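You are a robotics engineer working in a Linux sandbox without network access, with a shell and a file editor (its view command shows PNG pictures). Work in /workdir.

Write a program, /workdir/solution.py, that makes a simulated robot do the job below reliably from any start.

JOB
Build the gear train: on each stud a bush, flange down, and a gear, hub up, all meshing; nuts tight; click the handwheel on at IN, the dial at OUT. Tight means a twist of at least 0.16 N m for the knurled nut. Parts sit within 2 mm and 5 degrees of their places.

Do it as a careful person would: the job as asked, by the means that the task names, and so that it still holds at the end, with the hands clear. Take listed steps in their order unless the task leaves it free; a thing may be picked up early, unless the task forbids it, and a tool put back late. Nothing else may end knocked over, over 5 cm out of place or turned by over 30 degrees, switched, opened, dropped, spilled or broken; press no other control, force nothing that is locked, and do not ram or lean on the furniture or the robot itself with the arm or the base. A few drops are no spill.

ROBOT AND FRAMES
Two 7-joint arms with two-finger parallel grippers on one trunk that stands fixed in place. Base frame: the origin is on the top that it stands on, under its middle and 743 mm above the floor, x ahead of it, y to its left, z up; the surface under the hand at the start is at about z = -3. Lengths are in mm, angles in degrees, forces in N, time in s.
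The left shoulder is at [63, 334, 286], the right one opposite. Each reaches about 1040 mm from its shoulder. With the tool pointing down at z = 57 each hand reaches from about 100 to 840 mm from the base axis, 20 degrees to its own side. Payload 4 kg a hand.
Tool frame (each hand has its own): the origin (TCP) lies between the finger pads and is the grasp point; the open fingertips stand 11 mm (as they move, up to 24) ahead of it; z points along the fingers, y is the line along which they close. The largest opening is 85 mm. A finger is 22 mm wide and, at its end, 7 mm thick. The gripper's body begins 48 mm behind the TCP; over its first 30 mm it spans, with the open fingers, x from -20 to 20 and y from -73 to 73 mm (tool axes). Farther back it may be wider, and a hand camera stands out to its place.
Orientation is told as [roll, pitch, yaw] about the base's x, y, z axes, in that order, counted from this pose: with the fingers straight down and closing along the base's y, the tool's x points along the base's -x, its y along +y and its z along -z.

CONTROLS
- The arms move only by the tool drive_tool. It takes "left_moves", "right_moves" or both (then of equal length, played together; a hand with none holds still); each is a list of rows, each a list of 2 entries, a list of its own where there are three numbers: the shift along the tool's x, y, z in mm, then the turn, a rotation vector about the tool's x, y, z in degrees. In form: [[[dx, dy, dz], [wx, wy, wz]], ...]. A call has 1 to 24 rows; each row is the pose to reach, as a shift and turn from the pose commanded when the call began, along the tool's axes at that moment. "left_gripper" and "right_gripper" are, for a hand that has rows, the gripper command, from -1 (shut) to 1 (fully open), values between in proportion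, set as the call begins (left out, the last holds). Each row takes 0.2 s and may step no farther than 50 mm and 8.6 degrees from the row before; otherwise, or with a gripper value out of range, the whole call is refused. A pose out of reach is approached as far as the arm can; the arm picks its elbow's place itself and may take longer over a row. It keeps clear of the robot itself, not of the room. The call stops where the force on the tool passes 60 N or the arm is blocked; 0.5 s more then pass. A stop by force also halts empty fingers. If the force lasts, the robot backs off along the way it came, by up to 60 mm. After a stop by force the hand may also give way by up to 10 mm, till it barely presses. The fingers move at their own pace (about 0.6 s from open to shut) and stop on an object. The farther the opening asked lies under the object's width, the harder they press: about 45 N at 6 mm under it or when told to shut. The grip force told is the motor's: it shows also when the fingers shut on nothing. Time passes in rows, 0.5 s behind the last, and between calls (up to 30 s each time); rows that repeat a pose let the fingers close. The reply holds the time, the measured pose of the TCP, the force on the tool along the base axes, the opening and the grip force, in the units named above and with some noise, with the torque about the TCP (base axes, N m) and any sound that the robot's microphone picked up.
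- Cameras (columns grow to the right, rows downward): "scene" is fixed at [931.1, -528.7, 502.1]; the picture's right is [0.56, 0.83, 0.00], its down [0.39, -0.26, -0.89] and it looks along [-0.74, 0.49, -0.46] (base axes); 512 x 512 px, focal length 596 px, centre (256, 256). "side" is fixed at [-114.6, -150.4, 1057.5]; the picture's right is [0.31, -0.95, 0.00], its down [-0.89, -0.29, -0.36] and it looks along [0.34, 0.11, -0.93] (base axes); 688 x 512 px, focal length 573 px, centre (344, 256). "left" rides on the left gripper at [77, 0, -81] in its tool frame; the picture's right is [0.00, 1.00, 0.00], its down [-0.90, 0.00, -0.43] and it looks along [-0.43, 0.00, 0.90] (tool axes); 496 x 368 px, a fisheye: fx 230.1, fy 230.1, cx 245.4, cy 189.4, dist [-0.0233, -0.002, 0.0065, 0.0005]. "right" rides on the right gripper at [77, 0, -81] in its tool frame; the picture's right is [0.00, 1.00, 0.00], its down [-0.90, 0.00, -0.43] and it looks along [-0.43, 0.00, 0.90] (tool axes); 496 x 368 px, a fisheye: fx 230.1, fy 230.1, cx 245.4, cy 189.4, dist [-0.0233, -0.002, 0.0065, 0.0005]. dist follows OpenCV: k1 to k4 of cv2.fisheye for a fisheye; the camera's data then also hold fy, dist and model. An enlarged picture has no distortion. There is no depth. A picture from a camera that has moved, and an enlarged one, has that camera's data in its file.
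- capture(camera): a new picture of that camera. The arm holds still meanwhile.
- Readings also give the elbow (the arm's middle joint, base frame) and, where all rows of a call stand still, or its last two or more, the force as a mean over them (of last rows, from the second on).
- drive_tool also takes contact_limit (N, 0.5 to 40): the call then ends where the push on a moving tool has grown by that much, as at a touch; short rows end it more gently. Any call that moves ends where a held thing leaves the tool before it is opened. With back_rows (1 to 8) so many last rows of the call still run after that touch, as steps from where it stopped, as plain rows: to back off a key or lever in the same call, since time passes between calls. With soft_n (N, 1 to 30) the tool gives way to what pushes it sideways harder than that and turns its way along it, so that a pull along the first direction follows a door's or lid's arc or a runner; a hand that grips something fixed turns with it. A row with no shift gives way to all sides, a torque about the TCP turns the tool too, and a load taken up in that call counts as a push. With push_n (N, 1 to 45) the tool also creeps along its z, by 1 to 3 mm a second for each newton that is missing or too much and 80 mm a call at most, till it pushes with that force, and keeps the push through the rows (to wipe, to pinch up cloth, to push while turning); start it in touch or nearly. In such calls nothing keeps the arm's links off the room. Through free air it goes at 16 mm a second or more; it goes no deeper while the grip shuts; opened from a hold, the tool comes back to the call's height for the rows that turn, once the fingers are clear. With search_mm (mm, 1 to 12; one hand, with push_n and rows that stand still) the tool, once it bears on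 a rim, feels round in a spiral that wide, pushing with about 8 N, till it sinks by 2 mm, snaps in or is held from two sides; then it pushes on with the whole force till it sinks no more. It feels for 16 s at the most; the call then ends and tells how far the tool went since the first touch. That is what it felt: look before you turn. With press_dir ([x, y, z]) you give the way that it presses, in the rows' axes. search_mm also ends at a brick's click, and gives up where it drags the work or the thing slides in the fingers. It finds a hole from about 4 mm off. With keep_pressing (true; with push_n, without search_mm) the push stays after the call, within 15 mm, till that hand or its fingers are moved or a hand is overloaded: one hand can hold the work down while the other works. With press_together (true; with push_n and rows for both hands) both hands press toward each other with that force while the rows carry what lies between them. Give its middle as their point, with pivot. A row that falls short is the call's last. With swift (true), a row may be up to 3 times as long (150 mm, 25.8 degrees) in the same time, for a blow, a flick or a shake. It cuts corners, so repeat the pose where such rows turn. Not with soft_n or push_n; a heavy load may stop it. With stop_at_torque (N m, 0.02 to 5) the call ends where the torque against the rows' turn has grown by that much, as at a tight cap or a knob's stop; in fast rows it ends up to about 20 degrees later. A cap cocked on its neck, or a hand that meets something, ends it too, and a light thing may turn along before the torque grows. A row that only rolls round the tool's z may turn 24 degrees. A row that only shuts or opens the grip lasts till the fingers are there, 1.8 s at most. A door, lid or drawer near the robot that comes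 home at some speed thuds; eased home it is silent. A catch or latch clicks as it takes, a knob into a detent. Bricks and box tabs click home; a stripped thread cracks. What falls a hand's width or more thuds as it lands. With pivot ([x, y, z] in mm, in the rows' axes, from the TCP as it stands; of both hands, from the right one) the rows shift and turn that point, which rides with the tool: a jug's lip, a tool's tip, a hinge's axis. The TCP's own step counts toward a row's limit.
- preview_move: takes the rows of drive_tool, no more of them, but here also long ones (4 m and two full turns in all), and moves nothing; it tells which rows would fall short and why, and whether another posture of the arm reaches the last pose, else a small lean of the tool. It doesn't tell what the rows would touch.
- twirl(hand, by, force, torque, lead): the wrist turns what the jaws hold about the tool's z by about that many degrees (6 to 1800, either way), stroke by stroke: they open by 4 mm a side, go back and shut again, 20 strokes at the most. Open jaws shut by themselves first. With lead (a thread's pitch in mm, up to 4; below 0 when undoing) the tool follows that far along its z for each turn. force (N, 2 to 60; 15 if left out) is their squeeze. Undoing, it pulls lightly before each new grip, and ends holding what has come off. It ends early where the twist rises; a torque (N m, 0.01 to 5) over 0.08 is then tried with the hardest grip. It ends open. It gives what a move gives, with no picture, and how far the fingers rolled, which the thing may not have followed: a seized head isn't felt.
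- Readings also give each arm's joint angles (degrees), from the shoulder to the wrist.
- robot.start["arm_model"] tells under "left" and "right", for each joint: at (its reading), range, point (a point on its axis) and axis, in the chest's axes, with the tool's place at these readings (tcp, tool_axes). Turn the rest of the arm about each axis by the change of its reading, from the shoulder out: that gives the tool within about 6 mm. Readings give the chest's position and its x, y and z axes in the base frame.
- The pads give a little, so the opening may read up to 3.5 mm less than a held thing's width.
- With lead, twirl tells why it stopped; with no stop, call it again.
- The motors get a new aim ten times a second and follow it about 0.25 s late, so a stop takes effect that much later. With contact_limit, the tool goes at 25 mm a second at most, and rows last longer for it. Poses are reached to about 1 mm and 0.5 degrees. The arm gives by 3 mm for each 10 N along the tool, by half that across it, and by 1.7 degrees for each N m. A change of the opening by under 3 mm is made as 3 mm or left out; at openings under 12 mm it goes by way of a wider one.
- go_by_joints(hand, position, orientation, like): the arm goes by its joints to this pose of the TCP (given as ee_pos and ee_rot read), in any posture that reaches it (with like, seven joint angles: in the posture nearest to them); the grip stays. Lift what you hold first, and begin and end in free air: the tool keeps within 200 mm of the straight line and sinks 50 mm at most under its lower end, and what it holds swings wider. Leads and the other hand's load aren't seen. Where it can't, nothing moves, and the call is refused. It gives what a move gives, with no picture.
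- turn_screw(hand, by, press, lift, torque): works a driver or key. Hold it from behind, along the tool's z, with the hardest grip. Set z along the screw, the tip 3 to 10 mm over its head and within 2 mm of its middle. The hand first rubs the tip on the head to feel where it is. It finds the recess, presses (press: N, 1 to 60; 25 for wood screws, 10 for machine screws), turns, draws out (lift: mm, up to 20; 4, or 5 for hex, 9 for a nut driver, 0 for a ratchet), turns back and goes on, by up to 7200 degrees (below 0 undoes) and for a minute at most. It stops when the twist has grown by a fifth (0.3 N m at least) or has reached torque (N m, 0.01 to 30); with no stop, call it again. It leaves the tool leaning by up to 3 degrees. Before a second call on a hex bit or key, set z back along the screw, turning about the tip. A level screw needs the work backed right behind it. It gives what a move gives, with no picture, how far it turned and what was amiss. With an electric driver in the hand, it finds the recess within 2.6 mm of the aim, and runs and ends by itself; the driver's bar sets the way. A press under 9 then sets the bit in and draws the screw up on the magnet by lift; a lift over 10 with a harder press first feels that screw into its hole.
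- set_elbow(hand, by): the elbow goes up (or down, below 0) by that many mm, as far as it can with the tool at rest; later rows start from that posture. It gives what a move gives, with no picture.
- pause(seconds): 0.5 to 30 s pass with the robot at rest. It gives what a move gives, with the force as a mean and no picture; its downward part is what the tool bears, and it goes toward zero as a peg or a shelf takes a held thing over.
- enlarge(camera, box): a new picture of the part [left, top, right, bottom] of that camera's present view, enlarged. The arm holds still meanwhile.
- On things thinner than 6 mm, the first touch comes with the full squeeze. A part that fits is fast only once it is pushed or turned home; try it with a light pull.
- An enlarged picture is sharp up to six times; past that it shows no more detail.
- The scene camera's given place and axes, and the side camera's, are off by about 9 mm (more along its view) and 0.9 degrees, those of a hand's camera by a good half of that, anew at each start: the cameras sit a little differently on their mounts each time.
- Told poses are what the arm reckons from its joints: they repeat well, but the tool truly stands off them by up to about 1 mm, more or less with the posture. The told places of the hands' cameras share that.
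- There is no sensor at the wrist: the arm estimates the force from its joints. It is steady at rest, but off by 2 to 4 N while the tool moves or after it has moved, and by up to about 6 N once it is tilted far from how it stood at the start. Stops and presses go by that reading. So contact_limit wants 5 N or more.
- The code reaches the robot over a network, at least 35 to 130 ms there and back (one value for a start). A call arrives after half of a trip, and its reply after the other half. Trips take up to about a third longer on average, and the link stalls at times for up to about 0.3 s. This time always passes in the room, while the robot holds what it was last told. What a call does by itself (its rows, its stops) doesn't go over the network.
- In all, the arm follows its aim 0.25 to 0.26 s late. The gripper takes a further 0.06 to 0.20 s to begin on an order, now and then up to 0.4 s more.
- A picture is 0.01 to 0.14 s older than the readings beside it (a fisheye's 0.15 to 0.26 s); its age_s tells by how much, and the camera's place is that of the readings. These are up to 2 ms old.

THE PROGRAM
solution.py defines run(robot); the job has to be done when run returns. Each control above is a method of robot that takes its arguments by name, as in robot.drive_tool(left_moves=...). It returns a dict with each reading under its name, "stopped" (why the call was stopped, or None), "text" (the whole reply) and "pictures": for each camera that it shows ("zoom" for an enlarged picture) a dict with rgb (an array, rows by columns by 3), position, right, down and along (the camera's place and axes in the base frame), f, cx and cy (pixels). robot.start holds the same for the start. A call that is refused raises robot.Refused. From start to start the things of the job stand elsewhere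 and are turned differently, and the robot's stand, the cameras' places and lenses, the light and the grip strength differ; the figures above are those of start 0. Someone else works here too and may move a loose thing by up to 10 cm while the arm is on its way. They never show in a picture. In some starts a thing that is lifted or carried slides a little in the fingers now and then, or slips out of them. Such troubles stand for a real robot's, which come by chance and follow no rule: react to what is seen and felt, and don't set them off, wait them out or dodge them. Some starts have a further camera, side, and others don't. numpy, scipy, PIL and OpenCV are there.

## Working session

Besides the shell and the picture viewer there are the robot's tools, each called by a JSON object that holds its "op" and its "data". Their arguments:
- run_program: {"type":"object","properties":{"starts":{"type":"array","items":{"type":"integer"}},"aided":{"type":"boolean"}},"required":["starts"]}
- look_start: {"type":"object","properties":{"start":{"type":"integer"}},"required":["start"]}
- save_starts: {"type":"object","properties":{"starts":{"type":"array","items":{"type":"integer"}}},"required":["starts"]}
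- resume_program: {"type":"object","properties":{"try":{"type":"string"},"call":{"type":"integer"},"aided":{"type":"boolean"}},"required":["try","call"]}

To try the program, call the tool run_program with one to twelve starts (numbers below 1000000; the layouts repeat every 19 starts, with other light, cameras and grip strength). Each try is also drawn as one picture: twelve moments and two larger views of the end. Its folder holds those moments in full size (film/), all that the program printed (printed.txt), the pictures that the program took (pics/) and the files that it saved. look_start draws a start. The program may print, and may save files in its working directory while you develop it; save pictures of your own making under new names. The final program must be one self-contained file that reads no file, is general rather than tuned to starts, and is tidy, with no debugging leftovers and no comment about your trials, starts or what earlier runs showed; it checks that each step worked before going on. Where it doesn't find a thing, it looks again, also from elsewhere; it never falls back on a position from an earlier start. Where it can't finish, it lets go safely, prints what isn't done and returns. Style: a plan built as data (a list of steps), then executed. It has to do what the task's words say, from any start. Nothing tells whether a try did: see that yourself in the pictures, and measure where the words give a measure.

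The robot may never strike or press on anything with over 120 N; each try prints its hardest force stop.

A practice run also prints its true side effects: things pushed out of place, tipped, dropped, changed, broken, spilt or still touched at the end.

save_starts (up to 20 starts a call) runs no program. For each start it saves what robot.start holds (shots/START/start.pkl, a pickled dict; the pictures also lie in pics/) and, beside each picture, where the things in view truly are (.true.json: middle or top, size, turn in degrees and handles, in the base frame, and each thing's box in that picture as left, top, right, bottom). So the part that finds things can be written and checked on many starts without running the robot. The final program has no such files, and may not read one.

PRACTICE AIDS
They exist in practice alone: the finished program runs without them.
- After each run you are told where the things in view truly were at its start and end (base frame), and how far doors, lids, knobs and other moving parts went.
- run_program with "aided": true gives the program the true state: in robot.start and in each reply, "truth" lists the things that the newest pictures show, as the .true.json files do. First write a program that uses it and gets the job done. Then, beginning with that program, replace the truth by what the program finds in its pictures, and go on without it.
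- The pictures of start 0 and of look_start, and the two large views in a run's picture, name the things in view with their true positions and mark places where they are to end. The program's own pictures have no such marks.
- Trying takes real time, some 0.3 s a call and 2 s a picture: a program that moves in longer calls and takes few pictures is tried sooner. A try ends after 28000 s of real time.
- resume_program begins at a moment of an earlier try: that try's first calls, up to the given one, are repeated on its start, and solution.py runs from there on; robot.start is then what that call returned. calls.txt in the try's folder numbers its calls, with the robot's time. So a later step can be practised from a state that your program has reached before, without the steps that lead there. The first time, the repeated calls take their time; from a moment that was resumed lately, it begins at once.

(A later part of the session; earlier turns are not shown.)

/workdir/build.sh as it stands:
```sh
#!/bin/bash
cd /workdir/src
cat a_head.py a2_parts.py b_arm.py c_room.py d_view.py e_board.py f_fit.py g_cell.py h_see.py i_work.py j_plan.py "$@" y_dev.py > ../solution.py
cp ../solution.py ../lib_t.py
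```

```bash
cd /workdir && cat src/i_work.py
```

```text
# ---------------------------------------------------------------- taking and putting down

def lifted(cell, places, hanging=45):
    """The places, raised till what hangs so far under them is where the arms travel."""
    return places + np.c_[(cell.middle[2] + cell.CRUISE + 20 + hanging - places[:, 2]).clip(0)] * UP


def stances(axis, leans):
    """For a load with this axis in the tool, put down at these leans: the upward direction in the
    tool, and the drawback. Tilted by up to 75 degrees, the load falls on its foot or its side."""
    ups = tool_axes(0, leans)[:, 2]
    tilts = np.degrees(np.arccos(np.clip(ups @ axis, -1, 1)))
    return ups, np.interp(tilts, [0, 20, 60, 75, 90, 180], [0, 0.5, 1.5, 3, 6, 5]) + np.abs(leans) / 500


def standing_grips(part):
    """Width, fingertip places, tool axes and drawbacks of the grips on an upright part."""
    yaws, leans = combinations(np.arange(0, 360, 15), [0, 15, -15, 30, -30, 45, 60] if part.stud is None else [0])
    axes = tool_axes(yaws, leans)
    edge = -np.clip(0.3 * leans, -6, 6)
    height = part.shape.grip_height + (11 - np.abs(edge)) * np.abs(axes[:, 2, 0])
    tips = part.foot + height[:, None] * part.axis - edge[:, None] * axes[:, :, 0]
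    return part.shape.width, tips, axes, (leans != 0) + np.abs(leans) / 125


def tumbled_grips(part):
    """The same for a part on its side or on its head: the best grips let it be stood up."""
    yaws, leans = combinations(bearing(part.axis) + np.arange(0, 360, 12), [-30, -15, 0, 15, 30, 45, 55, 60, 65])
    axes = tool_axes(yaws, leans)
    axes = axes[np.abs(part.axis @ axes)[:, 1] < 0.42]
    slender = part.shape is BUSH and part.axis[2] > -0.7
    radius, low, high = (BUSH.width / 2, BUSH.height / 2, BUSH.height) if slender else max(part.shape.tiers)
    tips = part.foot + part.axis * (low + high) / 2 + 8 * axes[:, :, 2]
    tips[:, 2] = np.maximum(tips[:, 2], part.bottom() + 2 + 11 * np.abs(axes[:, 2, 0]))
    drawbacks = [stances(axis, np.arange(-45, 61, 5))[1].min() + 4 * abs(axis[1]) for axis in part.axis @ axes]
    return 2 * radius, tips, axes, drawbacks + np.abs(axes[:, 2, 0]) / 2


def rough_grips(part):
    """The same for grips by the ends or with the edge of the pads, to carry a part into the open."""
    yaws, leans, edges, depths = combinations(bearing(part.axis) + np.arange(0, 360, 15),
                                              [-25, 0, 25, 50], [-8, -4, 0, 4, 8], [6, 1, -3.5])
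    axes = tool_axes(yaws, leans)
    tips = part.middle() + depths[:, None] * axes[:, :, 2] + edges[:, None] * axes[:, :, 0]
    tips[:, 2] = np.maximum(tips[:, 2], part.bottom() + 2 + 11 * np.abs(axes[:, 2, 0]))
    along = np.abs(part.axis @ axes)[:, 1]
    width = max(2 * part.shape.radius, part.shape.height)
    askew = along * np.sqrt(1.001 - along ** 2)
    return width, tips, axes, np.abs(leans) / 50 + (edges / 7) ** 2 + ((6 - depths) / 7) ** 2 + 4 * askew


def grips(cell, part, hands, kind):
    """Ways to a part: from free air, by way of a look, to a grip of this kind."""
    width, tips, axes, drawbacks = kind(part)
    places = tips[:, None] - (fingertip(width) + np.c_[[120, 55, 25, 0]]) * axes[:, None, :, 2]
    places[:, 0] = lifted(cell, places[:, 0])
    things = cell.things_near(part.foot, [other for other in cell.parts if apart(other.foot, part.foot) < 6])
    for stud, foot in zip(STUDS, cell.hands[0].studs):
        things += Part(stud, foot).solids() if 6 < apart(foot, part.foot) < 200 else []
    ways = []
    for hand, play in itertools.product(cell.hands, (20, 7)):
        if play == 20 or not any(way.hand is hand for way in ways):
            costs = 250 / (1 + cell.attempt) * (drawbacks + (hand not in hands) + (play < 20))
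            ways += cell.ways(hand, places, axes, costs + cell.whim(len(costs)), min(width + play, 85), things)
    return ways


def approach(cell, part, hands):
    """Travels to a part or, if that is hemmed in, to a loose one beside it; returns part and way."""
    beside = [other for other in cell.parts if other.stud is None and part.stud is None
              and 0 < apart(other.foot, part.foot) < other.shape.radius + part.shape.radius + 45]
    for each in [part] + sorted(beside, key=lambda other: apart(other.foot, part.foot)):
        for kind in (standing_grips if each.upright() else tumbled_grips, rough_grips)[:1 + (each.stud is None)]:
            ways = grips(cell, each, hands, kind)
            if ways:
                return each, cell.enter(ways, f"the {each.shape.name}")
    raise cell.lose(part, "leaves no room for the fingers")


def sight(cell, hand, part):
    """Looks at a part again and tells how far it is from where it was thought to be."""
    shape = part.shape
    view = hand.close_up(part.foot + 0.6 * shape.height * part.axis, shape.radius + 22)
    if part.stud is not None:
        seen, (foot, score) = shape, match_along(view, shape, hand.studs[part.stud], UP, shape.home - 3, 42)
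        note("on stud", shape.name, foot - hand.studs[part.stud], score, true_at(foot)); keep("done", view, foot=foot, name=shape.name, stud=hand.studs[part.stud])
    elif part.upright():
        seen, foot, score, _ = recognise(view, part.foot, 14)
    else:
        seen, (foot, score) = shape, best_foot(view, shape.all_round(), level_grid(part.foot, 10, 0.5), part.axis, 0.6)
        keep("tumbled", view, foot=part.foot, axis=part.axis, name=shape.name); note("tumbled sight", foot - part.foot, score)
    if score < (0.36 if part.upright() else 0.25) or seen is not shape:
        raise cell.lose(part, "is not where it was")
    shift, part.foot, part.mark = foot - part.foot, foot, find_mark(view, shape, foot)
    return shift


def grasp(cell, part, hands):
    """Grips a part; if that can be, with one of these hands and from straight above."""
    part, way = approach(cell, part, hands)
    shape, hand = part.shape, way.hand
    note("take", shape.name, hand.name, part.foot, "lean", np.degrees(np.arcsin(way.axes[0, 2, 0])), way.cost)
    hand.glide(way.places[1], way.axes[1], opening=max(way.opening, shape.width + 20))
    hand.way_out = [way.places[0]]
    places = way.places + sight(cell, hand, part)
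    hand.way_out.insert(0, places[1])
    hand.glide(places[1], opening=way.opening)
    if hand.glide(places[3], step=5, contact_limit=10)["stopped"] and np.linalg.norm(hand.aim[0] - places[3]) > 3:
        hand.withdraw()
        spot_parts(cell, hand)
        raise cell.lose(part, "was not reached, for the fingers met something")
    hand.grip(0)
    good = abs(hand.width() + 1 - shape.width) < 3.5 if part.upright() else hand.width() > THINNEST
    if good and part.upright() and part.stud is None:
        view = hand.close_up(part.foot + 14 * part.axis, shape.width / 2 + 16)
        foot, score = match(view, shape, part.foot, 5, part.axis)
        part.foot, good = refine(view, shape, foot, part.axis)[0], score > 0.3
        keep("grip", view, foot=part.foot, pose=hand.pose(), name=shape.name); note("grip score", score)
    note("gripped", hand.width(), (part.foot - hand.pose()[0]) @ hand.pose()[1], "true", true_load(hand))
    if not good:
        hand.grip(way.opening)
        raise cell.lose(part, "is not between the fingers")
    cell.parts.remove(part)
    hand.hold(part)
    return hand


def lift_clear(cell, hand):
    """Lifts the held part. A leaning hand first rises gently, as far as there is room above it."""
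    place, axes = hand.aim
    if axes[2, 2] > -0.99 or not hand.held().upright():
        places = place + np.c_[5:55:5] * UP
        q, good = hand.arm.follow(np.tile(hand.joints(), (len(places), 1)), places, axes)
        rise = 5 * np.cumprod(good & (cell.gaps(hand, q, things=[]) > 2)).sum() * UP
        hand.way_out[0] = hand.way_out[0] + rise
        for aim in (place + rise, hand.way_out[0]):
            hand.glide(aim, step=5, contact_limit=25)
    hand.withdraw()


def well_held(hand):
    """Measures how far the held part has slid, and tells whether the grip is still good."""
    part = hand.held()
    shape = part.shape
    view = hand.close_up(part.foot + 12 * part.axis, shape.width / 2 + 18)
    before = hand.held().foot
    part.foot, score = match_along(view, shape, before, part.axis, -12, 4)
    note("held", hand.width(), "slid", (before - part.foot) @ hand.pose()[1], score, "true", true_load(hand)); keep("load", view, foot=before, axis=part.axis, pose=hand.pose(), name=shape.name)
    if score < 0.3:
        return False
    hand.load.foot = hand.load.foot + hand.load.axis * (part.axis @ (part.foot - before))
    return fingertip(shape.width) - hand.load.foot[2] + shape.drums[0][2] > 6


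def deliveries(cell, hand, load, feet, costs=0.0):
    """Ways to stand a load upright, with its foot at one of these places."""
    index, yaws = combinations(np.arange(len(feet)), np.arange(0.0, 360, 15))
    axes = turn(yaws[:, None] * UP) @ righting(POINTING_DOWN @ load.axis) @ POINTING_DOWN
    places = (feet[index] - axes @ load.foot)[:, None] + np.c_[[60, 30, 0]] * UP
    places[:, 0] = lifted(cell, places[:, 0], (load.shape.radius - axes[:, 2] @ load.middle()).clip(45))
    things = cell.things_near(feet, [part for part in cell.parts if apart(part.foot, feet).min() < 6])
    costs = np.broadcast_to(costs, len(feet))[index] + cell.whim(len(yaws))
    return cell.ways(hand, places, axes, costs, load.shape.width + 12, things)


def free_spots(cell, shape):
    """Spots on the bench with room for a part, that both hands reach well; and their costs."""
    spots = level_grid(np.r_[400, 0, cell.middle[2]], 280, 20).reshape(-1, 3)
    room = np.min([solid.distance(spots + 5 * UP) for solid in cell.things_near(spots) + cell.clutter], 0)
    room = np.minimum(room, (BENCH_HALF - 40 - np.abs(cell.on_bench(spots)[:, :2])).min(1))
    costs = (np.max([np.abs(apart(spots, hand.arm.shoulder) - 500) for hand in cell.hands], 0)
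             + 8 * (shape.radius + 65 - room).clip(0) + 5 * (220 - apart(spots, UP)).clip(0))
    best = np.argsort(costs + cell.whim(len(costs)))[:12]
    return spots[best], costs[best]


def put_aside(cell, hand):
    """Puts the held part on a free spot, as upright as can be."""
    load, opening = hand.load, hand.width() + 20
    shape, (spots, costs) = load.shape, free_spots(cell, load.shape)
    ups, drawbacks = stances(load.axis, np.arange(-55, 71, 5))
    ways = []
    for drawback, up in sorted(zip(250 * drawbacks, ups), key=itemgetter(0)):
        if len(ways) < 100:
            stand = Part(shape, load.foot - up * shape.depth(up @ load.axis), up)
            ways += deliveries(cell, hand, stand, spots, costs + drawback)
    way = cell.enter(ways, f"put the {shape.name} down")
    hand.way_out = [way.places[0]]
    hand.glide(way.places[2] + 55 * UP, way.axes[2])
    hand.glide(way.places[2] - 2 * UP, step=2.5, contact_limit=7)
    part = hand.held()
    note("put aside", np.degrees(np.arccos(min(part.axis[2], 1))), part.foot, part.bottom() - cell.middle[2], true_load(hand))
    if part.bottom() > cell.middle[2] + 14:
        cell.clutter.append(Solid(part.foot, (50, 50, 50), 50))
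        raise Trouble(f"something is in the way under the {shape.name}")
    hand.load = None
    hand.grip(opening)
    if part.axis[2] > 0.94:
        cell.parts.append(Part(shape, np.r_[part.foot[:2], cell.middle[2]]))
    else:
        cell.lost = part
    hand.way_out.insert(0, hand.aim[0] - 45 * hand.aim[1][:, 2])
    hand.withdraw()


def empty_hands(cell):
    for hand in cell.hands:
        if hand.load:
            put_aside(cell, hand)


def loose_part(cell, shape):
    """The loose part of this shape to take next; it is looked for if need be."""
    def known():
        return [part for part in cell.parts if part.shape is shape and part.stud is None]

    if cell.lost:
        hunt(cell, cell.lost, 150)
        cell.lost = None
    if not known():
        survey(cell, 350)
    if not known():
        cell.parts = [part for part in cell.parts if part.stud is not None]
        survey(cell)
    if not known():
        hunt(cell, Part(shape, cell.middle), 600)
    if not known():
        raise Hopeless(f"no {shape.name} is to be seen")
    return min(known(), key=lambda part: (part.upright(), apart(part.foot, cell.middle)))


def fetch(cell, shape, stud):
    """Brings a part of this shape over a stud, held from straight above; returns the hand."""
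    def to_stud(hand, load):
        return deliveries(cell, hand, load, hand.studs[[stud]] + shape.home * UP)

    model = Part(shape, (fingertip(shape.width) + shape.grip_height) * UP, -UP)
    able = [hand for hand in cell.hands if to_stud(hand, model)]
    for _ in range(6):
        empty_hands(cell)
        hand = grasp(cell, loose_part(cell, shape), able)
        lift_clear(cell, hand)
        if hand in able and hand.load.shape is shape and hand.load.axis[2] < -0.99 and abs(hand.load.foot[0]) < 3:
            hand.way_out = [cell.enter(to_stud(hand, hand.load), f"stud {stud + 1}").places[0]]
            lower(hand, stud, STUDS[stud].height + 14)
            if well_held(hand):
                return hand
            hand.withdraw()
    raise Trouble(f"no good grip on the {shape.name}")


# ---------------------------------------------------------------- fitting

def lower(hand, stud, level, offset=0.0, **manner):
    """Moves the held part, upright, to a level on a stud's axis."""
    axes = righting(hand.aim[1] @ hand.load.axis) @ hand.aim[1]
    hand.glide(hand.studs[stud] + offset + level * UP - axes @ hand.load.foot, axes, **manner)
    note("lower", level, (hand.held().foot - hand.studs[stud]) @ axes * [1, 1, -1], hand.reading("contact_force") @ axes) if "contact_limit" in manner else None


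def let_go(cell, hand, stud):
    """Opens the fingers and notes that the part is on its stud."""
    part, hand.load = replace(hand.held(), axis=UP, stud=stud), None
    cell.parts.append(part)
    hand.grip(part.shape.width + 12)
    return part


def line_up_teeth(cell, hand, stud):
    """Turns the held gear so that its teeth stand over the gaps of the gear before it."""
    before, gear = cell.fitted(cell.train[stud - 1], stud - 1), hand.held()
    line = bearing(hand.studs[stud] - hand.studs[stud - 1])
    phase = sum(part.shape.teeth * (bearing(part.mark) - line) for part in (before, gear))
    twist(hand, (180 - phase % 360) / gear.shape.teeth)


def start_on(cell, shape, stud):
    """Fetches a part and feels it over the rim that it has to pass; returns the hand."""
    hand, offset = fetch(cell, shape, stud), 0.0
    if shape.teeth and stud:
        line_up_teeth(cell, hand, stud)
    lower(hand, stud, STUDS[stud].height + 5, step=4)
    for reach in (2.5, 4, None):
        lower(hand, stud, shape.home - 2, offset, step=1.5, contact_limit=14 if shape.teeth else 10)
        if hand.level() < shape.caught:
            return hand
        if reach:
            hand.glide(hand.aim[0], push_n=14, search_mm=reach)
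            offset = (hand.held().foot - hand.studs[stud]) * [0.6, 0.6, 0]
    raise Trouble(f"the {shape.name} does not go over stud {stud + 1}")


def press(hand, travel, force=52):
    """Pushes down, harder and harder, till something snaps, the force is borne or the tool has
    gone so far. Tells whether it snapped. The push stays."""
    floor = hand.pose()[0][2] - travel
    for _ in range(30):
        lacking = force - np.linalg.norm(hand.reading("contact_force"))
        _D.setdefault("press", []).append(f"{hand.pose()[0][2] - floor - travel:.1f}:{force - lacking:.0f}")
        if lacking < 3 or hand.pose()[0][2] < floor:
            break
        reply = hand.glide(hand.aim[0] - min(0.3 * lacking, 4) * UP, step=2.1)
        if any(sound in str(reply.get("heard")) for sound in ("snap", "click")):
            note("press", *_D.pop("press"), "SNAP", hand.load and hand.level(), true_load(hand))
            return True
    note("press", *_D.pop("press"), hand.load and hand.level(), true_load(hand))
    return False


def ease_off(hand, lift=0.0):
    hand.glide(np.r_[hand.aim[0][:2], hand.pose()[0][2] + lift])


def twist(hand, angle):
    """Turns the tool about the upright, anticlockwise as seen from above."""
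    hand.glide(hand.aim[0], turn(angle * UP) @ hand.aim[1])


def seat_bush(cell, hand, stud):
    if hand.level() > BUSH.home + 1.2:
        press(hand, hand.level() - BUSH.home + 6, 30)
    return hand.level() < BUSH.home + 3


def mesh_gear(cell, hand, stud):
    """Pushes the gear home on its bush. Wringing eases the fit, and teeth that meet are lifted
    and turned past each other."""
    shape = hand.load.shape
    for force in (36, 40, 44, 48, 48, 50, 52, 52):
        press(hand, hand.level() - shape.home + 6, force)
        stuck_at = hand.level()
        for angle in (4, -8, 4):
            twist(hand, angle)
        note("wrung", stuck_at, hand.level(), true_load(hand))
        if hand.level() > stuck_at - 0.5:
            if hand.level() < shape.home + 1:
                return True
            ease_off(hand, 3)
            twist(hand, 140 / shape.teeth)
    return False


def proves_tight(hand):
    """Twists the nut on with the hardest grip, and tells whether it bears more than enough."""
    hand.settle()
    idle, borne = hand.reading("wrist_torque")[2], [0, 0]
    hand.grip(0)
    while len(borne) < 20 and min(borne[-2:]) < NUT_TORQUE + 0.05:
        twist(hand, -0.35)
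        borne.append(hand.reading("wrist_torque")[2] - idle)
    note("proof", idle, np.array(borne[2:]), true_load(hand))
    hand.grip(NUT.width + 12)
    return sorted(borne)[-2] > NUT_TORQUE - 0.05


def tighten_nut(cell, hand, stud):
    """Spins the nut down its thread till the twist rises to the torque."""
    nut, seat = let_go(cell, hand, stud), hand.studs[stud, 2] + NUT.home
    nut.foot[:2] = hand.studs[stud, :2]
    over = (fingertip(NUT.width) + NUT.grip_height) * UP
    hand.glide(nut.foot + over, step=2)
    for _ in range(5):
        reply = hand.act("twirl", hand=hand.name, by=1800, torque=NUT_TORQUE, lead=THREAD_PITCH)
        nut.foot[2] = max(nut.foot[2] - THREAD_PITCH * reply.get("fingers rolled", 0) / 360, seat)
        note("twirl", hand.pose()[0] - nut.foot, nut.foot[2] - hand.studs[0, 2], hand.joints()[6], true_load(hand))
        hand.glide(nut.foot + over, righting(-hand.aim[1][:, 2]) @ hand.aim[1])
        if reply["stopped"]:
            break
    return proves_tight(hand)


def click_on(cell, hand, stud):
    """Pushes a wheel till it clicks; if the grip gives first, the shut fingers press on its face."""
    if press(hand, 5):
        return True
    ease_off(hand)
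    wheel = let_go(cell, hand, stud)
    over = hand.studs[stud] - 2 * wheel.mark + (wheel.shape.home + WHEEL_FACE + fingertip(0)) * UP
    angle = (bearing(wheel.mark) - bearing(hand.aim[1][:, 0]) + 90) % 180 - 90 if wheel.mark.any() else 0
    hand.glide(over + 30 * UP)
    hand.glide(over + 30 * UP, turn(angle * UP) @ hand.aim[1], opening=0)
    hand.glide(over - 2 * UP, step=2, contact_limit=8)
    return press(hand, 5) or hand.pose()[0][2] < over[2] + 1.5


def fit(cell, shape, stud, drive_home):
    """Puts a part on its stud, or grips it there again, drives it home and looks at it."""
    shape = shape or cell.train[stud]
    part = cell.fitted(shape, stud)
    hand = grasp(cell, part, cell.hands) if part else start_on(cell, shape, stud)
    try:
        felt_home = drive_home(cell, hand, stud)
    finally:
        ease_off(hand)
        part = let_go(cell, hand, stud) if hand.load else cell.fitted(shape, stud)
    hand.glide(hand.aim[0] + 40 * UP)
    hand.grip(shape.width + 30)
    sight(cell, hand, part)
    hand.withdraw()
    if not felt_home or part.foot[2] > hand.studs[stud, 2] + shape.home + 4.5:
        raise Trouble(f"the {shape.name} is not home yet")
```

```bash
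cd /workdir && cat src/d_view.py src/e_board.py src/f_fit.py; grep STRAY runs/027_start103/log.txt | cut -c1-250; ls runs | tail -8
```

```text
# ---------------------------------------------------------------- pictures

class View:
    """A picture and its camera. The mount is a shift and a turn that correct the told place."""

    def __init__(self, picture, mount=None):
        self.rgb = np.asarray(picture["rgb"], np.float32)
        self.size = np.array(self.rgb.shape[1::-1])
        self.f = np.array([picture["f"], picture.get("fy", picture["f"])])
        self.centre = np.array([picture["cx"], picture["cy"]])
        self.lens = np.r_[1, picture["dist"]][::-1] if picture.get("model") == "fisheye" else None
        told = np.column_stack([picture["right"], picture["down"], picture["along"]])
        self.told = np.array(picture["position"], float), Rotation.from_matrix(told).as_matrix()
        self.remount(np.zeros(6) if mount is None else mount)

    def remount(self, mount):
        self.place = self.told[0] + self.told[1] @ mount[:3]
        self.axes = self.told[1] @ turn(mount[3:6])
        return self

    def pixels(self, points):
        local = (np.asarray(points, float) - self.place) @ self.axes
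        if self.lens is None:
            return self.centre + self.f * local[..., :2] / np.maximum(local[..., 2:], 1e-3)
        angle = np.arctan2(np.hypot(local[..., :1], local[..., 1:2]), local[..., 2:])
        return self.centre + self.f * unit(local[..., :2]) * angle * np.polyval(self.lens, angle ** 2)

    def shows(self, points, border=0):
        pixels = self.pixels(points)
        inside = ((pixels >= border) & (pixels < self.size - 1 - border)).all(-1)
        return inside & (unit(points - self.place) @ self.axes[:, 2] > 0.5)

    def colours(self, points):
        return sample(self.rgb, self.pixels(points))


def sample(image, pixels):
    """The image's values at an array of pixel places."""
    flat = np.asarray(pixels, np.float32).reshape(-1, np.atleast_2d(pixels).shape[-2], 2)
    values = cv2.remap(image, flat, None, cv2.INTER_LINEAR, borderMode=cv2.BORDER_REPLICATE)
    return values.reshape(pixels.shape[:-1] + image.shape[2:])


def level_grid(centre, reach, step):
    """Points on a level square about the centre; x grows along a row, y along a column."""
    line = np.arange(-round(reach / step), round(reach / step) + 1) * step
    x, y = np.meshgrid(line, line)
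    return np.asarray(centre, float) + np.dstack([x, y, np.zeros_like(x)])


def tint(rgb, a, b):
    """How much colour channel a outweighs channel b, from -1 to 1."""
    return (rgb[..., a] - rgb[..., b]) / (rgb[..., a] + rgb[..., b] + 10)


def peak(values):
    return np.unravel_index(np.argmax(values), values.shape)


# ---------------------------------------------------------------- finding the board

def board_pattern(yaw, step):
    """How green and how bright the board is, seen from above, with IN to OUT along the yaw."""
    xy = (level_grid([0, 0, 0], 185, step) @ turn(yaw * UP))[..., :2]
    plate, plinth, around = ((np.abs(xy) < half).all(-1)
                             for half in (PLATE_HALF, PLINTH_HALF, PLINTH_HALF + 20))
    labels = np.any([(np.abs(xy - middle) < half).all(-1) for middle, half in LABELS], 0)
    green = np.select([labels, plate, plinth, around], [0, 1, -1, -0.7])
    bright = 4 * (labels - plate * labels.sum() / plate.sum())
    return np.float32(np.dstack([green, bright]) / np.abs(green).sum())


def board_scores(view, grid, seen, yaws):
    """How well the board fits the picture for each yaw and each point of the grid."""
    rgb = view.colours(grid)
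    green, light = tint(rgb, 1, 0), np.log(rgb.sum(-1) + 10)
    lit = seen & (light >= np.percentile(light[seen], 60))
    marks = np.dstack([np.tanh((green - np.median(green[lit]) - 0.09) / 0.04),
                       np.clip(2 * (light - np.median(light[lit])) + 0.7, -1, 1)])
    marks = np.float32(marks * seen[..., None])
    step = apart(grid[0, 0], grid[0, 1])
    return np.array([sum(cv2.filter2D(marks[..., i], -1, pattern[..., i], borderType=cv2.BORDER_CONSTANT)
                         for i in range(2)) for pattern in (board_pattern(yaw, step) for yaw in yaws)])


# ---------------------------------------------------------------- fitting round shapes

def outline(shape, foot, axis, eye, count=72):
    """Points on the shape's edges that show from the eye, from its foot, and their directions."""
    sight = eye - foot
    across = unit(np.cross(axis, sight + [1e-3, 2e-3, 0]))
    angles = np.linspace(0, 2 * np.pi, count, endpoint=False)[:, None]
    spokes = np.cos(angles) * across + np.sin(angles) * np.cross(axis, across)
    points = [radius * spokes + height * axis for radius, height in shape.rings]
    directions = [np.cross(axis, spokes)] * len(points)
    slant = np.linalg.norm(np.cross(axis, unit(sight)))
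    for (radius, low, high), side in itertools.product(shape.drums, (-1, 1)):
        heights = np.linspace(low, high, int((high - low) * slant * count / (6 * radius)) + 2)[1:-1]
        points.append(side * radius * across + heights[:, None] * axis)
        directions.append(np.tile(axis, (len(heights), 1)))
    points, directions = np.vstack(points), np.vstack(directions)
    rays = points[:, None] + unit(sight - points)[:, None] * np.geomspace(0.7, 45, 24)[:, None]
    height, radial = rays @ axis, np.linalg.norm(np.cross(rays, axis), axis=-1)
    shown = np.ones(len(points), bool)
    for radius, low, high in shape.drums:
        shown &= ~((radial < radius - 0.02) & (height > low) & (height < high)).any(1)
    return points[shown], directions[shown]


def in_picture(view, points, directions):
    """Pixel places of edge points and the normals of the edges there."""
    pixels = view.pixels(points)
    along = unit(view.pixels(points + 0.1 * directions) - pixels)
    return pixels, along[:, ::-1] * [1, -1]


def magnification(view, place):
    """Pixels to the mm at a place, along the picture's less stretched direction."""
    across = unit(np.cross(place - view.place, view.axes[:, 2] + [1e-3, 0, 0]))
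    return float(np.linalg.norm(view.pixels(place + across) - view.pixels(place)))


def slopes(view, blur):
    """Products of the colour gradients (xx, yy, xy); a step to twice the light gives about 0.5."""
    image = cv2.GaussianBlur(np.log(view.rgb + 25), (0, 0), blur)
    gx, gy = (cv2.Sobel(image, cv2.CV_32F, *order) * (2.5 * blur / 8) for order in ((1, 0), (0, 1)))
    return np.dstack([(gx * gx).mean(2), (gy * gy).mean(2), (gx * gy).mean(2)]).astype(np.float32)


def across_edge(products, normals):
    x, y = normals[..., 0], normals[..., 1]
    return products[..., 0] * x * x + products[..., 1] * y * y + 2 * products[..., 2] * x * y


def agreement(products, normals):
    """1 where a clear edge runs as expected, -1 where it runs across, 0 where there is none."""
    total = products[..., 0] + products[..., 1]
    return (2 * across_edge(products, normals) - total) / (total + 0.07 ** 2)


def best_foot(view, shape, feet, axis=UP, blur=0.2):
    """The one among these feet at which the shape fits the picture best, and its score."""
    feet = feet.reshape(-1, 3)
    middle = feet.mean(0)
    products = slopes(view, max(1.0, blur * magnification(view, middle)))
    points, directions = outline(shape, middle, axis, view.place, 40)
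    normals = in_picture(view, middle + points, directions)[1]
    scores = agreement(sample(products, view.pixels(feet[:, None] + points)), normals).mean(1)
    best = np.argmax(scores * view.shows(feet + points.mean(0)))
    return feet[best], float(scores[best])


def match(view, shape, foot, reach, axis=UP):
    """Fits the shape by a level shift within the reach."""
    step = max(0.3, 1 / magnification(view, foot), reach / 40)
    return best_foot(view, shape, level_grid(foot, reach, step), axis, 0.8 * step)


def match_along(view, shape, foot, axis, low, high):
    """Fits the shape by a shift along its axis, with a little play across the line of sight."""
    along, aside = combinations(np.arange(low, high, 0.25), np.arange(-1.6, 1.7, 0.2))
    across = unit(np.cross(axis, view.place - foot))
    return best_foot(view, shape, foot + np.c_[along] * axis + np.c_[aside] * across, axis)


def refine(view, shape, foot, axis=UP, sink=0.01, tilt=0.01):
    """Pulls the outline onto the edges next to it; the foot's height and the axis may give by
    about sink and tilt. Returns foot, axis and the share of the outline that lies on edges."""
    scale = magnification(view, foot)
    products = slopes(view, max(1.0, 0.13 * scale))
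    pivot = shape.rings[0][1] * axis
    spread = np.array([5, 5, sink, tilt, tilt, tilt])
    change = np.zeros(6)

    def moved(points, by):
        return foot + by[:3] + pivot + (points - pivot) @ turn(by[3:]).T

    points, directions = outline(shape, foot, axis, view.place)
    for reach in (0.8, 0.5, 0.35):
        pixels, normals = in_picture(view, moved(points, change), directions @ turn(change[3:]).T)
        offsets = np.linspace(-1, 1, 41) * max(reach * scale, 2)
        strips = sample(products, pixels[:, None] + offsets[:, None] * normals[:, None])
        strength = ndimage.gaussian_filter1d(across_edge(strips, normals[:, None]), 2, axis=1)
        best = strength.argmax(1)
        trust = agreement(strips[np.arange(len(best)), best], normals).clip(0) * (best % 40 > 0)
        edges = pixels + offsets[best, None] * normals

        def misses(by):
            return np.sum((view.pixels(moved(points, by)) - edges) * normals, 1) / scale

        change = least_squares(lambda by: np.r_[trust * misses(by) / 0.12, np.tile(by / spread, 9) / 3],
                               change, loss="soft_l1", x_scale=np.minimum(spread, 1)).x
    share = np.mean((trust > 0.25) & (np.abs(misses(change)) < max(0.25, 1 / scale)))
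    return moved(np.zeros(3), change), turn(change[3:]) @ axis, float(share)



def coloured(rgb, shape):
    """Which of these colours a part of this shape can have."""
    tints = np.stack([tint(rgb, 0, 1), tint(rgb, 1, 2)], -1)
    low, high = np.transpose(shape.tints)
    return np.float32(((tints > low) & (tints < high)).all(-1))


def credible(views, shape, middle, axis, clearance, play):
    """1 if a part can lie like this among the things and has its colour there, else less."""
    spokes = heading(np.arange(0, 360, 30)) @ righting(axis)
    rims = np.vstack([radius * spokes + (end - shape.middle) * axis
                      for radius, *ends in shape.tiers for end in ends])
    share = np.mean([coloured(view.colours(middle + 0.88 * rims), shape) for view in views])
    return (np.interp(clearance(middle + rims).min(), [-play - 5, -play, play + 2, 25], [0.4, 1, 1, 0.5])
            * max(share, 0.3) / 0.9)


def lies(views, shape, middles, axes, step, clearance):
    """For each axis: the shape's best score over all views, the middle that gives it, and the axis.
    The middles lie close together."""
    place = middles.mean((0, 1))
    size = int(1.3 * np.hypot(shape.radius, shape.middle) / step) + 2
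    charts, colour = [], 0
    for view in views:
        centre, cell = view.pixels(place), step * magnification(view, place)
        spots = np.float32((view.pixels(middles) - centre) / cell)
        reach = int(np.abs(spots).max()) + size
        grid = level_grid(np.r_[centre, 0], reach * cell, cell)[..., :2]
        inside = np.float32(((grid > 0) & (grid < view.size)).all(-1))
        products = sample(slopes(view, max(0.7 * cell, 1)), grid)
        edges = [inside * np.float32(agreement(products, heading(angle))) for angle in (0, 45)]
        charts.append((view, centre, cell, edges, spots + reach))
        patches = ndimage.uniform_filter(inside * coloured(sample(view.rgb, grid), shape), size // 2)
        colour += sample(patches, spots + reach) / len(views)
    allowed = (colour > 0.45) & (clearance(middles) > 4)
    for axis in axes if allowed.any() else []:
        foot, total, count = place - shape.middle * axis, 0, 0
        for view, centre, cell, edges, spots in charts:
            points, directions = outline(shape, foot, axis, view.place, 36)
            pixels, normals = in_picture(view, foot + points, directions)
            u, v = np.rint((pixels - centre) / cell).astype(int).clip(-size, size).T + size
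            pattern = np.zeros((2 * size + 1, 2 * size + 1, 3), np.float32)
            np.add.at(pattern, (v, u), heading(2 * bearing(normals)))
            total += sample(sum(cv2.filter2D(edges[i], -1, pattern[..., i]) for i in range(2)), spots)
            count += len(points)
        best = peak(total * allowed)
        credit = credible(views, shape, middles[best], axis, clearance, 2 + 1.5 * step)
        yield credit * total[best] / count, middles[best], axis


def weakest_side(view, shape, foot, axis, blur):
    """The score of the outline's worst direction. Straight edges of other things fail in this."""
    points, directions = outline(shape, foot, axis, view.place, 60)
    (pixels, normals), scale = in_picture(view, foot + points, directions), magnification(view, foot)
    play = level_grid([0, 0, 0], scale, scale / 4)[..., :2].reshape(-1, 1, 2)
    scores = agreement(sample(slopes(view, max(blur * scale, 1)), pixels + play), normals)
    weights = (normals @ heading(np.arange(0, 180, 15))[:, :2].T) ** 4
    return max((scores @ weights / weights.sum(0)).min(1).max(), 0)


def block(centre, reach, rise, step):
    """Points that fill an upright square block, layer by layer."""
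    heights = np.arange(-round(rise / step), round(rise / step) + 1) * step
    return level_grid(centre, reach, step).reshape(-1, 3) + heights[:, None, None] * UP


def fan(axis, angle, count):
    """Directions spread evenly within an angle of an axis; the first is that axis."""
    cosines = np.linspace(1, np.cos(np.radians(angle)), count)[:, None]
    return (heading(137.5 * np.arange(count)) * np.sqrt(1 - cosines ** 2) + cosines * UP) @ righting(axis)


def fit_anyhow(views, shape, place, reach, clearance):
    """Fits a shape that may lie in any way within the reach of a place, among things that are
    clearance(points) away. Returns the score, its middle and its axis."""
    shape, coarse, fine = shape.all_round(), max(shape.radius / 12, 1.3), 1.2 if shape.teeth else 0.6
    guesses, fits = [], [(0.0, place, UP)]
    for tile in level_grid(place, reach, 34 * coarse).reshape(-1, 3):
        guesses += lies(views, shape, block(tile, 17 * coarse, 28, coarse), fan(UP, 180, 300), coarse, clearance)
    while guesses and len(fits) < 7:
        score, middle, axis = max(guesses, key=itemgetter(0))
        guesses = [guess for guess in guesses if guess[2] @ axis < 0.8 or apart(guess[1], middle) > 10]
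        for angle in (14, 6):
            nearby = lies(views, shape, block(middle, 4, 4, fine), fan(axis, angle, 20), fine, clearance)
            score, middle, axis = max(nearby, key=itemgetter(0), default=fits[0])
        weakest = np.mean([weakest_side(view, shape, middle - shape.middle * axis, axis, fine / 2) for view in views])
        fits.append((np.sqrt(max(score, 0) * weakest), middle, axis))
    _D['fits'] = fits
    return max(fits, key=itemgetter(0))

[5 6s] STRAY left [0. 0. 0. 0. 0. 0. 0.] [-42.73 -16.46 -63.26 125.64 -44.67  62.78  96.19] [-38.3 -14.4 -61.6 125.7 -42.8  60.2  93.3]
[22 34s] STRAY left [  22.    29.2  -54.7  118.8 -147.8  -48.    -2.8] [ 14.38  56.35 -99.28 113.2  -10.46 -28.93 -47.86] [  29.2   19.9  -47.   113.7   41.8  -45.7 -133.5]
[23 36s] STRAY left [  29.2   19.9  -47.   113.7   41.8  -45.7 -133.5] [  27.84   71.23 -125.3   113.41   24.82  -42.56  -60.85] [   9.1   20.2  -79.3  113.2   33.4  -80.9 -134.2]
[24 47s] STRAY left [   9.1   20.2  -79.3  113.2   33.4  -80.9 -134.2] [  41.3    86.1  -151.31  113.63   60.11  -56.2   -73.83] [-50.1 -14.3 -97.5 112.6 145.6 107.4 -29.2]
[25 54s] STRAY left [-50.1 -14.3 -97.5 112.6 145.6 107.4 -29.2] [  27.22   20.1  -147.62  133.9    -0.08  -57.35  -25.92] [ 50.6 -12.3 -57.1 110.8 144.9 102.7 -90.2]
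[42 81s] STRAY left [ 60.5  19.4  -2.5 118.9   1.2  41.8  29. ] [ 56.84  27.89  14.31 114.36  53.82  -9.2   15.21] [ 56.1  27.9  13.2 114.3  50.5  -8.8  18.7]
[43 85s] STRAY left [ 56.1  27.9  13.2 114.3  50.5  -8.8  18.7] [ 53.19  36.39  31.11 109.82 106.43 -60.21   1.43] [ 50.4  35.8  27.2 109.8 107.6 -58.2   1.1]
[44 87s] STRAY left [ 50.4  35.8  27.2 109.8 107.6 -58.2   1.1] [ 48.61  40.92  38.83 114.18 131.24 -88.7   -6.8 ] [ 46.6  39.7  35.5 114.4 132.1 -86.6  -8.4]
[57 100s] STRAY left [ 98.6  22.7  58.8 114.2 156.4 -55.9   4.9] [119.7   23.7   61.99 126.21 150.51 -46.11 114.55] [117.3  22.4  58.1 126.1 152.8 -45.1 111.8]
[80 124s] STRAY left [103.9  25.5  55.  121.1 151.3 -47.3 -58.5] [128.88   9.99  45.38 122.27 114.71   6.82 -98.23] [121.1   9.3  36.4 122.  110.3   8.5 -93.1]
[81 127s] STRAY left [121.1   9.3  36.4 122.  110.3   8.5 -93.1] [ 153.85   -5.52   35.77  123.44   78.12   60.94 -137.96] [ 145.1   -4.8   27.8  123.4   77.9   59.7 -137.8]
[82 129s] STRAY left [ 145.1   -4.8   27.8  123.4   77.9   59.7 -137.8] [ 166.72  -11.56   23.78  121.31   51.89   86.37 -157.43] [ 158.8  -10.7   17.5  121.1   51.1   84.7 -155.9]
[83 131s] STRAY left [ 158.8  -10.7   17.5  121.1   51.1   84.7 -155.9] [ 169.92   -9.6     9.33  116.16   33.12   88.16 -159.97] [ 163.4   -9.3    3.8  116.1   32.7   87.3 -159.1]
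[84 137s] STRAY left [ 163.4   -9.3    3.8  116.1   32.7   87.3 -159.1] [165.   25.    0.   90.    0.   65.  -58.5] [162.9  25.2  -3.2  89.8   1.6  65.2 -60.1]
[86 144s] STRAY right [10.  23.1 -2.3 89.6  1.  67.3 80.1] [68.36 20.95  0.03 89.38 -0.01 69.67 19.17] [66.2 21.  -3.2 89.5  1.3 69.5 17.8]
[103 166s] STRAY left [132.   -1.1 -29.9  18.3  23.9  68.7 -23.1] [108.33   1.57   9.31  30.36  25.85  64.07 -12.24] [ 95.2   2.   -5.5  29.9  27.7  64.4 -12.5]
[108 181s] STRAY right [ 52.4 -13.1   2.7  39.5 -78.9  71.9 -47.8] [ 35.77 -27.22 -12.49  15.85 -97.11  78.87 -20.32] [ 36.9 -27.  -16.   15.8 -92.7  78.2 -20.4]
[110 188s] STRAY right [ 83.4 -30.6  -2.6  77.8 -87.7  66.3 -60.7] [ 132.51  -33.74    7.33  139.78  -77.77   52.88 -100.64] [127.  -33.6   5.2 139.9 -78.5  56.4 -99.5]
[111 192s] STRAY right [127.  -33.6   5.2 139.9 -78.5  56.4 -99.5] [ 160.22   -0.74   21.36  139.75  -66.23   66.95 -150.07] [ 149.5   -0.2   10.7  139.5  -66.4   67.2 -150. ]
[113 196s] STRAY right [ 157.3   33.8   40.6  105.6  -61.4   74.  -144.2] [ 149.84   46.18   56.69   73.65  -52.55   75.22 -137.01] [ 148.4   45.1   53.4   73.5  -50.4   73.9 -138.1]
[125 213s] STRAY right [137.8  57.5  54.1  83.6  -1.4  83.4 -80. ] [147.12  47.61  35.56  79.81  -1.73  77.82 -30.36] [145.   46.9  31.6  79.4   0.8  78.1 -32.3]
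[127 220s] STRAY right [160.  -44.1 -11.5 131.7 -42.2  53.6  28.4] [117.86 -11.42  33.14 123.54  -9.    71.32  51.29] [113.8 -10.8  30.3 123.6  -9.9  71.4  52.9]
[136 233s] STRAY right [ 40.   36.  -17.8  98.4  -7.4  58.4 114.3] [ 76.18  21.77   0.02 113.81  -0.01  44.43 102.34] [ 73.9  21.8  -3.2 113.9   2.   44.4 100.1]
[143 242s] STRAY right [ 73.7  21.8  -3.3 113.8   1.9  44.4 100.1] [ 87.44  32.67  45.45 104.88 -28.23  54.39 -31.05] [ 85.5  31.6  42.2 105.  -26.1  53.2 -33.1]
[157 255s] STRAY right [ 98.3  29.1  46.6 111.2 -27.   50.9 -39.3] [ 44.73   1.96   0.11 102.3   -7.87  74.96  85.11] [ 52.5   1.7   8.3 102.6  -8.3  75.   85.7]
[180 279s] STRAY left [  13.4   30.7  -41.3   27.6  -40.4   82.3 -113.4] [  24.41   12.04  -89.6    10.3   -75.78   79.04 -168.98] [  25.    11.6  -83.5    9.9  -81.2   79.7 -169.2]
[182 286s] STRAY left [  71.1    4.3  -87.    42.5  -27.4  106.8 -105.7] [ 113.9    18.67  -83.54   93.28   31.04   94.31 -127.24] [ 114.6   15.9  -79.2   93.3   28.5   92.4 -123.7]
023_start108
023_start109
023_start110
023_start111
024_start103
025_start103
026_start19
027_start103
```

```bash
cd /workdir && ./build.sh && cat t6.py t11.py t_dry.py; ls runs/027_start103 | head -30; sed -n 1,12p runs/027_start103/legs.txt
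```

```text
from dry import *
import glob,re
def cell_of(run,n):
    f=[f for f in sorted(glob.glob(f'runs/{run}/state_*')) if int(f[-8:-4])<=n][-1]
    d=pickle.load(open(f,'rb')); r=Fake(int(run.split('start')[1])%19); cell=Cell(r); r.bind(cell); lib_t._STATE=d; resumed(cell,PLAN); return cell
if __name__=='__main__':
  TN={'gear bush': BUSH, 'knurled nut': NUT, 'dial': DIAL, 'handwheel': HANDWHEEL}; TN.update({g.name.replace(' gear', ' train gear'): g for g in GEARS})
  N={s.name:s for s in KIT}
  for f in eval('sorted(glob.glob(sys.argv[1]))['+sys.argv[2]+']'):
    D=[kept(f.replace('round0',f'round{k}')) for k in range(4)]; run=f.split('/')[1]; cell=cell_of(run,int(f[-8:-4])); sh=N[D[0]['name']]
    cell.parts=[p for p in cell.parts if p.upright()]
    if sh.teeth: cell.parts=[p for p in cell.parts if p.shape is not sh]
    lib_t.missing=lambda c:[sh]; t0=time.time()
    part,score=identify(cell,[d['view'] for d in D],D[0]['place'],48)
    T=[(int(apart(t['centre'],part.middle())),t['tilt']) for t in D[0]['truth'] if TN.get(t['name']) is sh and apart(t['centre'],D[0]['place'])<70 and all(apart(t['centre'],p.foot)>5 for p in cell.parts)]
    print(f"{score:.2f}",run[9:],f[-8:-4],sh.name[:6],int(np.degrees(np.arccos(part.axis[2]))),T,sorted([round(float(x[0]),2) for x in lib_t._D['fits']]+[0])[-2],int(time.time()-t0),'s',flush=True)
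from t6 import *
for n in (4,25,900):
    c=cell_of('023_start103',n); h=c.hands[0]
    h.arm=Arm('left',pickle.load(open('runs/023_start103/arm_model.pkl','rb'))['left'],[-.1,-.1,285.6])
    q=np.array([26.0, -24.7, -22.4, 113.0, 5.1, -86.0, 4.2]); C,r=h.spheres(q); L=c.on_bench(C[0]); i=np.argmax(L[:,1]+r)
    print(c.middle,c.yaw,i,L[i],L[i,1]+r[i],c.on_bench(h.arm.shoulder),h.arm.tool(q)[0])
from dry import *
def sight(cell,hand,part): return np.zeros(3)
lib_t.sight=sight; lib_t.well_held=lambda h:True
lib_t.Hand.close_up=lambda *a:None
lib_t.match=lambda v,s,f,*a:(f,1); lib_t.refine=lambda v,s,f,a:(f,a,1)
def go(k,seed):
    cell=setup(k); rng=np.random.default_rng(seed); t0=time.time()
    if seed:
        for p in cell.parts:
            for _ in range(50):
                f=p.foot+heading(rng.uniform(0,360))*rng.uniform(30,100)
                if open_bench(cell,f+(p.shape.radius+3)*heading(np.arange(0,360,45))).all() and all(apart(f,o.foot)>p.shape.radius+o.shape.radius+10 for o in cell.parts if o is not p): p.foot=f;break
    R=cell.robot; orig=R.drive_tool; W={}
    def dt(**kw):
        o=orig(**kw)
        for n in ('left','right'):
            if n+'_width' in o: o[n+'_width']=max(W['w'],(kw[n+'_gripper']+1)*42.5)
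        return o
    R.drive_tool=dt
    for st in PLAN[5:]:
        sh,stud,_=st.arguments; W['w']=(sh or cell.train[stud]).width
        if not carry_out(cell,Step(st.what,fit,(sh,stud,lambda *a:True),4)):
            p=loose_part(cell,sh or cell.train[stud]); print('FAILED',k,seed,st.what,p.foot,cell.on_bench(p.foot)); p.foot=cell.hands[0].studs[stud].copy(); p.stud=stud
    print('layout',k,seed,R.n,'calls',round(time.time()-t0),'s',flush=True)
if __name__=='__main__':
    for k in sys.argv[2:]: go(int(k),int(sys.argv[1]))
arm_model.pkl
calls.txt
cand_0160.pkl
cand_0161.pkl
cand_0162.pkl
cand_0163.pkl
cand_0164.pkl
cand_0165.pkl
cand_0166.pkl
cand_0167.pkl
cand_0168.pkl
cand_0169.pkl
cand_0170.pkl
cand_0171.pkl
cand_0172.pkl
cand_0173.pkl
cand_0174.pkl
cand_0175.pkl
cand_0176.pkl
cand_0177.pkl
cand_0185.pkl
cand_0186.pkl
cand_0187.pkl
cand_0188.pkl
cand_0189.pkl
cand_0190.pkl
cand_0191.pkl
cand_0192.pkl
cand_0193.pkl
cand_0194.pkl
5 left 0.0 0.0 0.0 0.0 0.0 0.0 0.0 -42.7 -16.5 -63.3 125.6 -44.7 62.8 96.2 -38.3 -14.4 -61.6 125.7 -42.8 60.2 93.3
13 left -38.2 -14.3 -61.6 125.7 -42.8 60.2 93.3 -8.0 7.4 -58.0 122.2 -95.4 6.0 45.4 -6.0 7.0 -55.7 122.3 -96.0 6.5 45.5
14 left -6.0 7.0 -55.7 122.3 -96.0 6.5 45.5 22.2 29.1 -54.4 118.7 -147.9 -48.1 -2.5 22.0 29.2 -54.7 118.7 -147.8 -48.1 -2.8
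21 right -39.7 32.2 -81.4 80.6 31.9 93.3 142.0 -45.0 25.0 0.0 90.0 0.0 65.0 142.0 -46.0 25.1 -1.4 89.9 0.6 65.1 141.6
22 left 22.0 29.2 -54.7 118.8 -147.8 -48.0 -2.8 14.4 56.4 -99.3 113.2 -10.5 -28.9 -47.9 29.2 19.9 -47.0 113.7 41.8 -45.7 -133.5
23 left 29.2 19.9 -47.0 113.7 41.8 -45.7 -133.5 27.8 71.2 -125.3 113.4 24.8 -42.6 -60.8 9.1 20.2 -79.3 113.2 33.4 -80.9 -134.2
24 left 9.1 20.2 -79.3 113.2 33.4 -80.9 -134.2 41.3 86.1 -151.3 113.6 60.1 -56.2 -73.8 -50.1 -14.3 -97.5 112.6 145.6 107.4 -29.2
25 left -50.1 -14.3 -97.5 112.6 145.6 107.4 -29.2 27.2 20.1 -147.6 133.9 -0.1 -57.3 -25.9 50.6 -12.3 -57.1 110.8 144.9 102.7 -90.2
26 left 50.6 -12.3 -57.1 110.8 144.9 102.7 -90.2 74.2 10.1 -7.1 97.2 69.1 97.5 -116.1 71.7 10.3 -10.1 97.0 69.4 98.1 -116.2
27 left 71.7 10.3 -10.1 97.0 69.4 98.1 -116.2 97.9 32.4 42.9 83.6 -6.6 92.3 -141.9 97.4 32.3 41.8 83.6 -6.1 92.2 -142.5
35 left 97.4 32.2 41.8 83.6 -6.1 92.2 -142.5 62.5 19.2 0.0 119.0 -0.0 41.8 30.6 60.5 19.4 -2.5 118.9 1.2 41.8 29.0
42 left 60.5 19.4 -2.5 118.9 1.2 41.8 29.0 56.8 27.9 14.3 114.4 53.8 -9.2 15.2 56.1 27.9 13.2 114.3 50.5 -8.8 18.7
```

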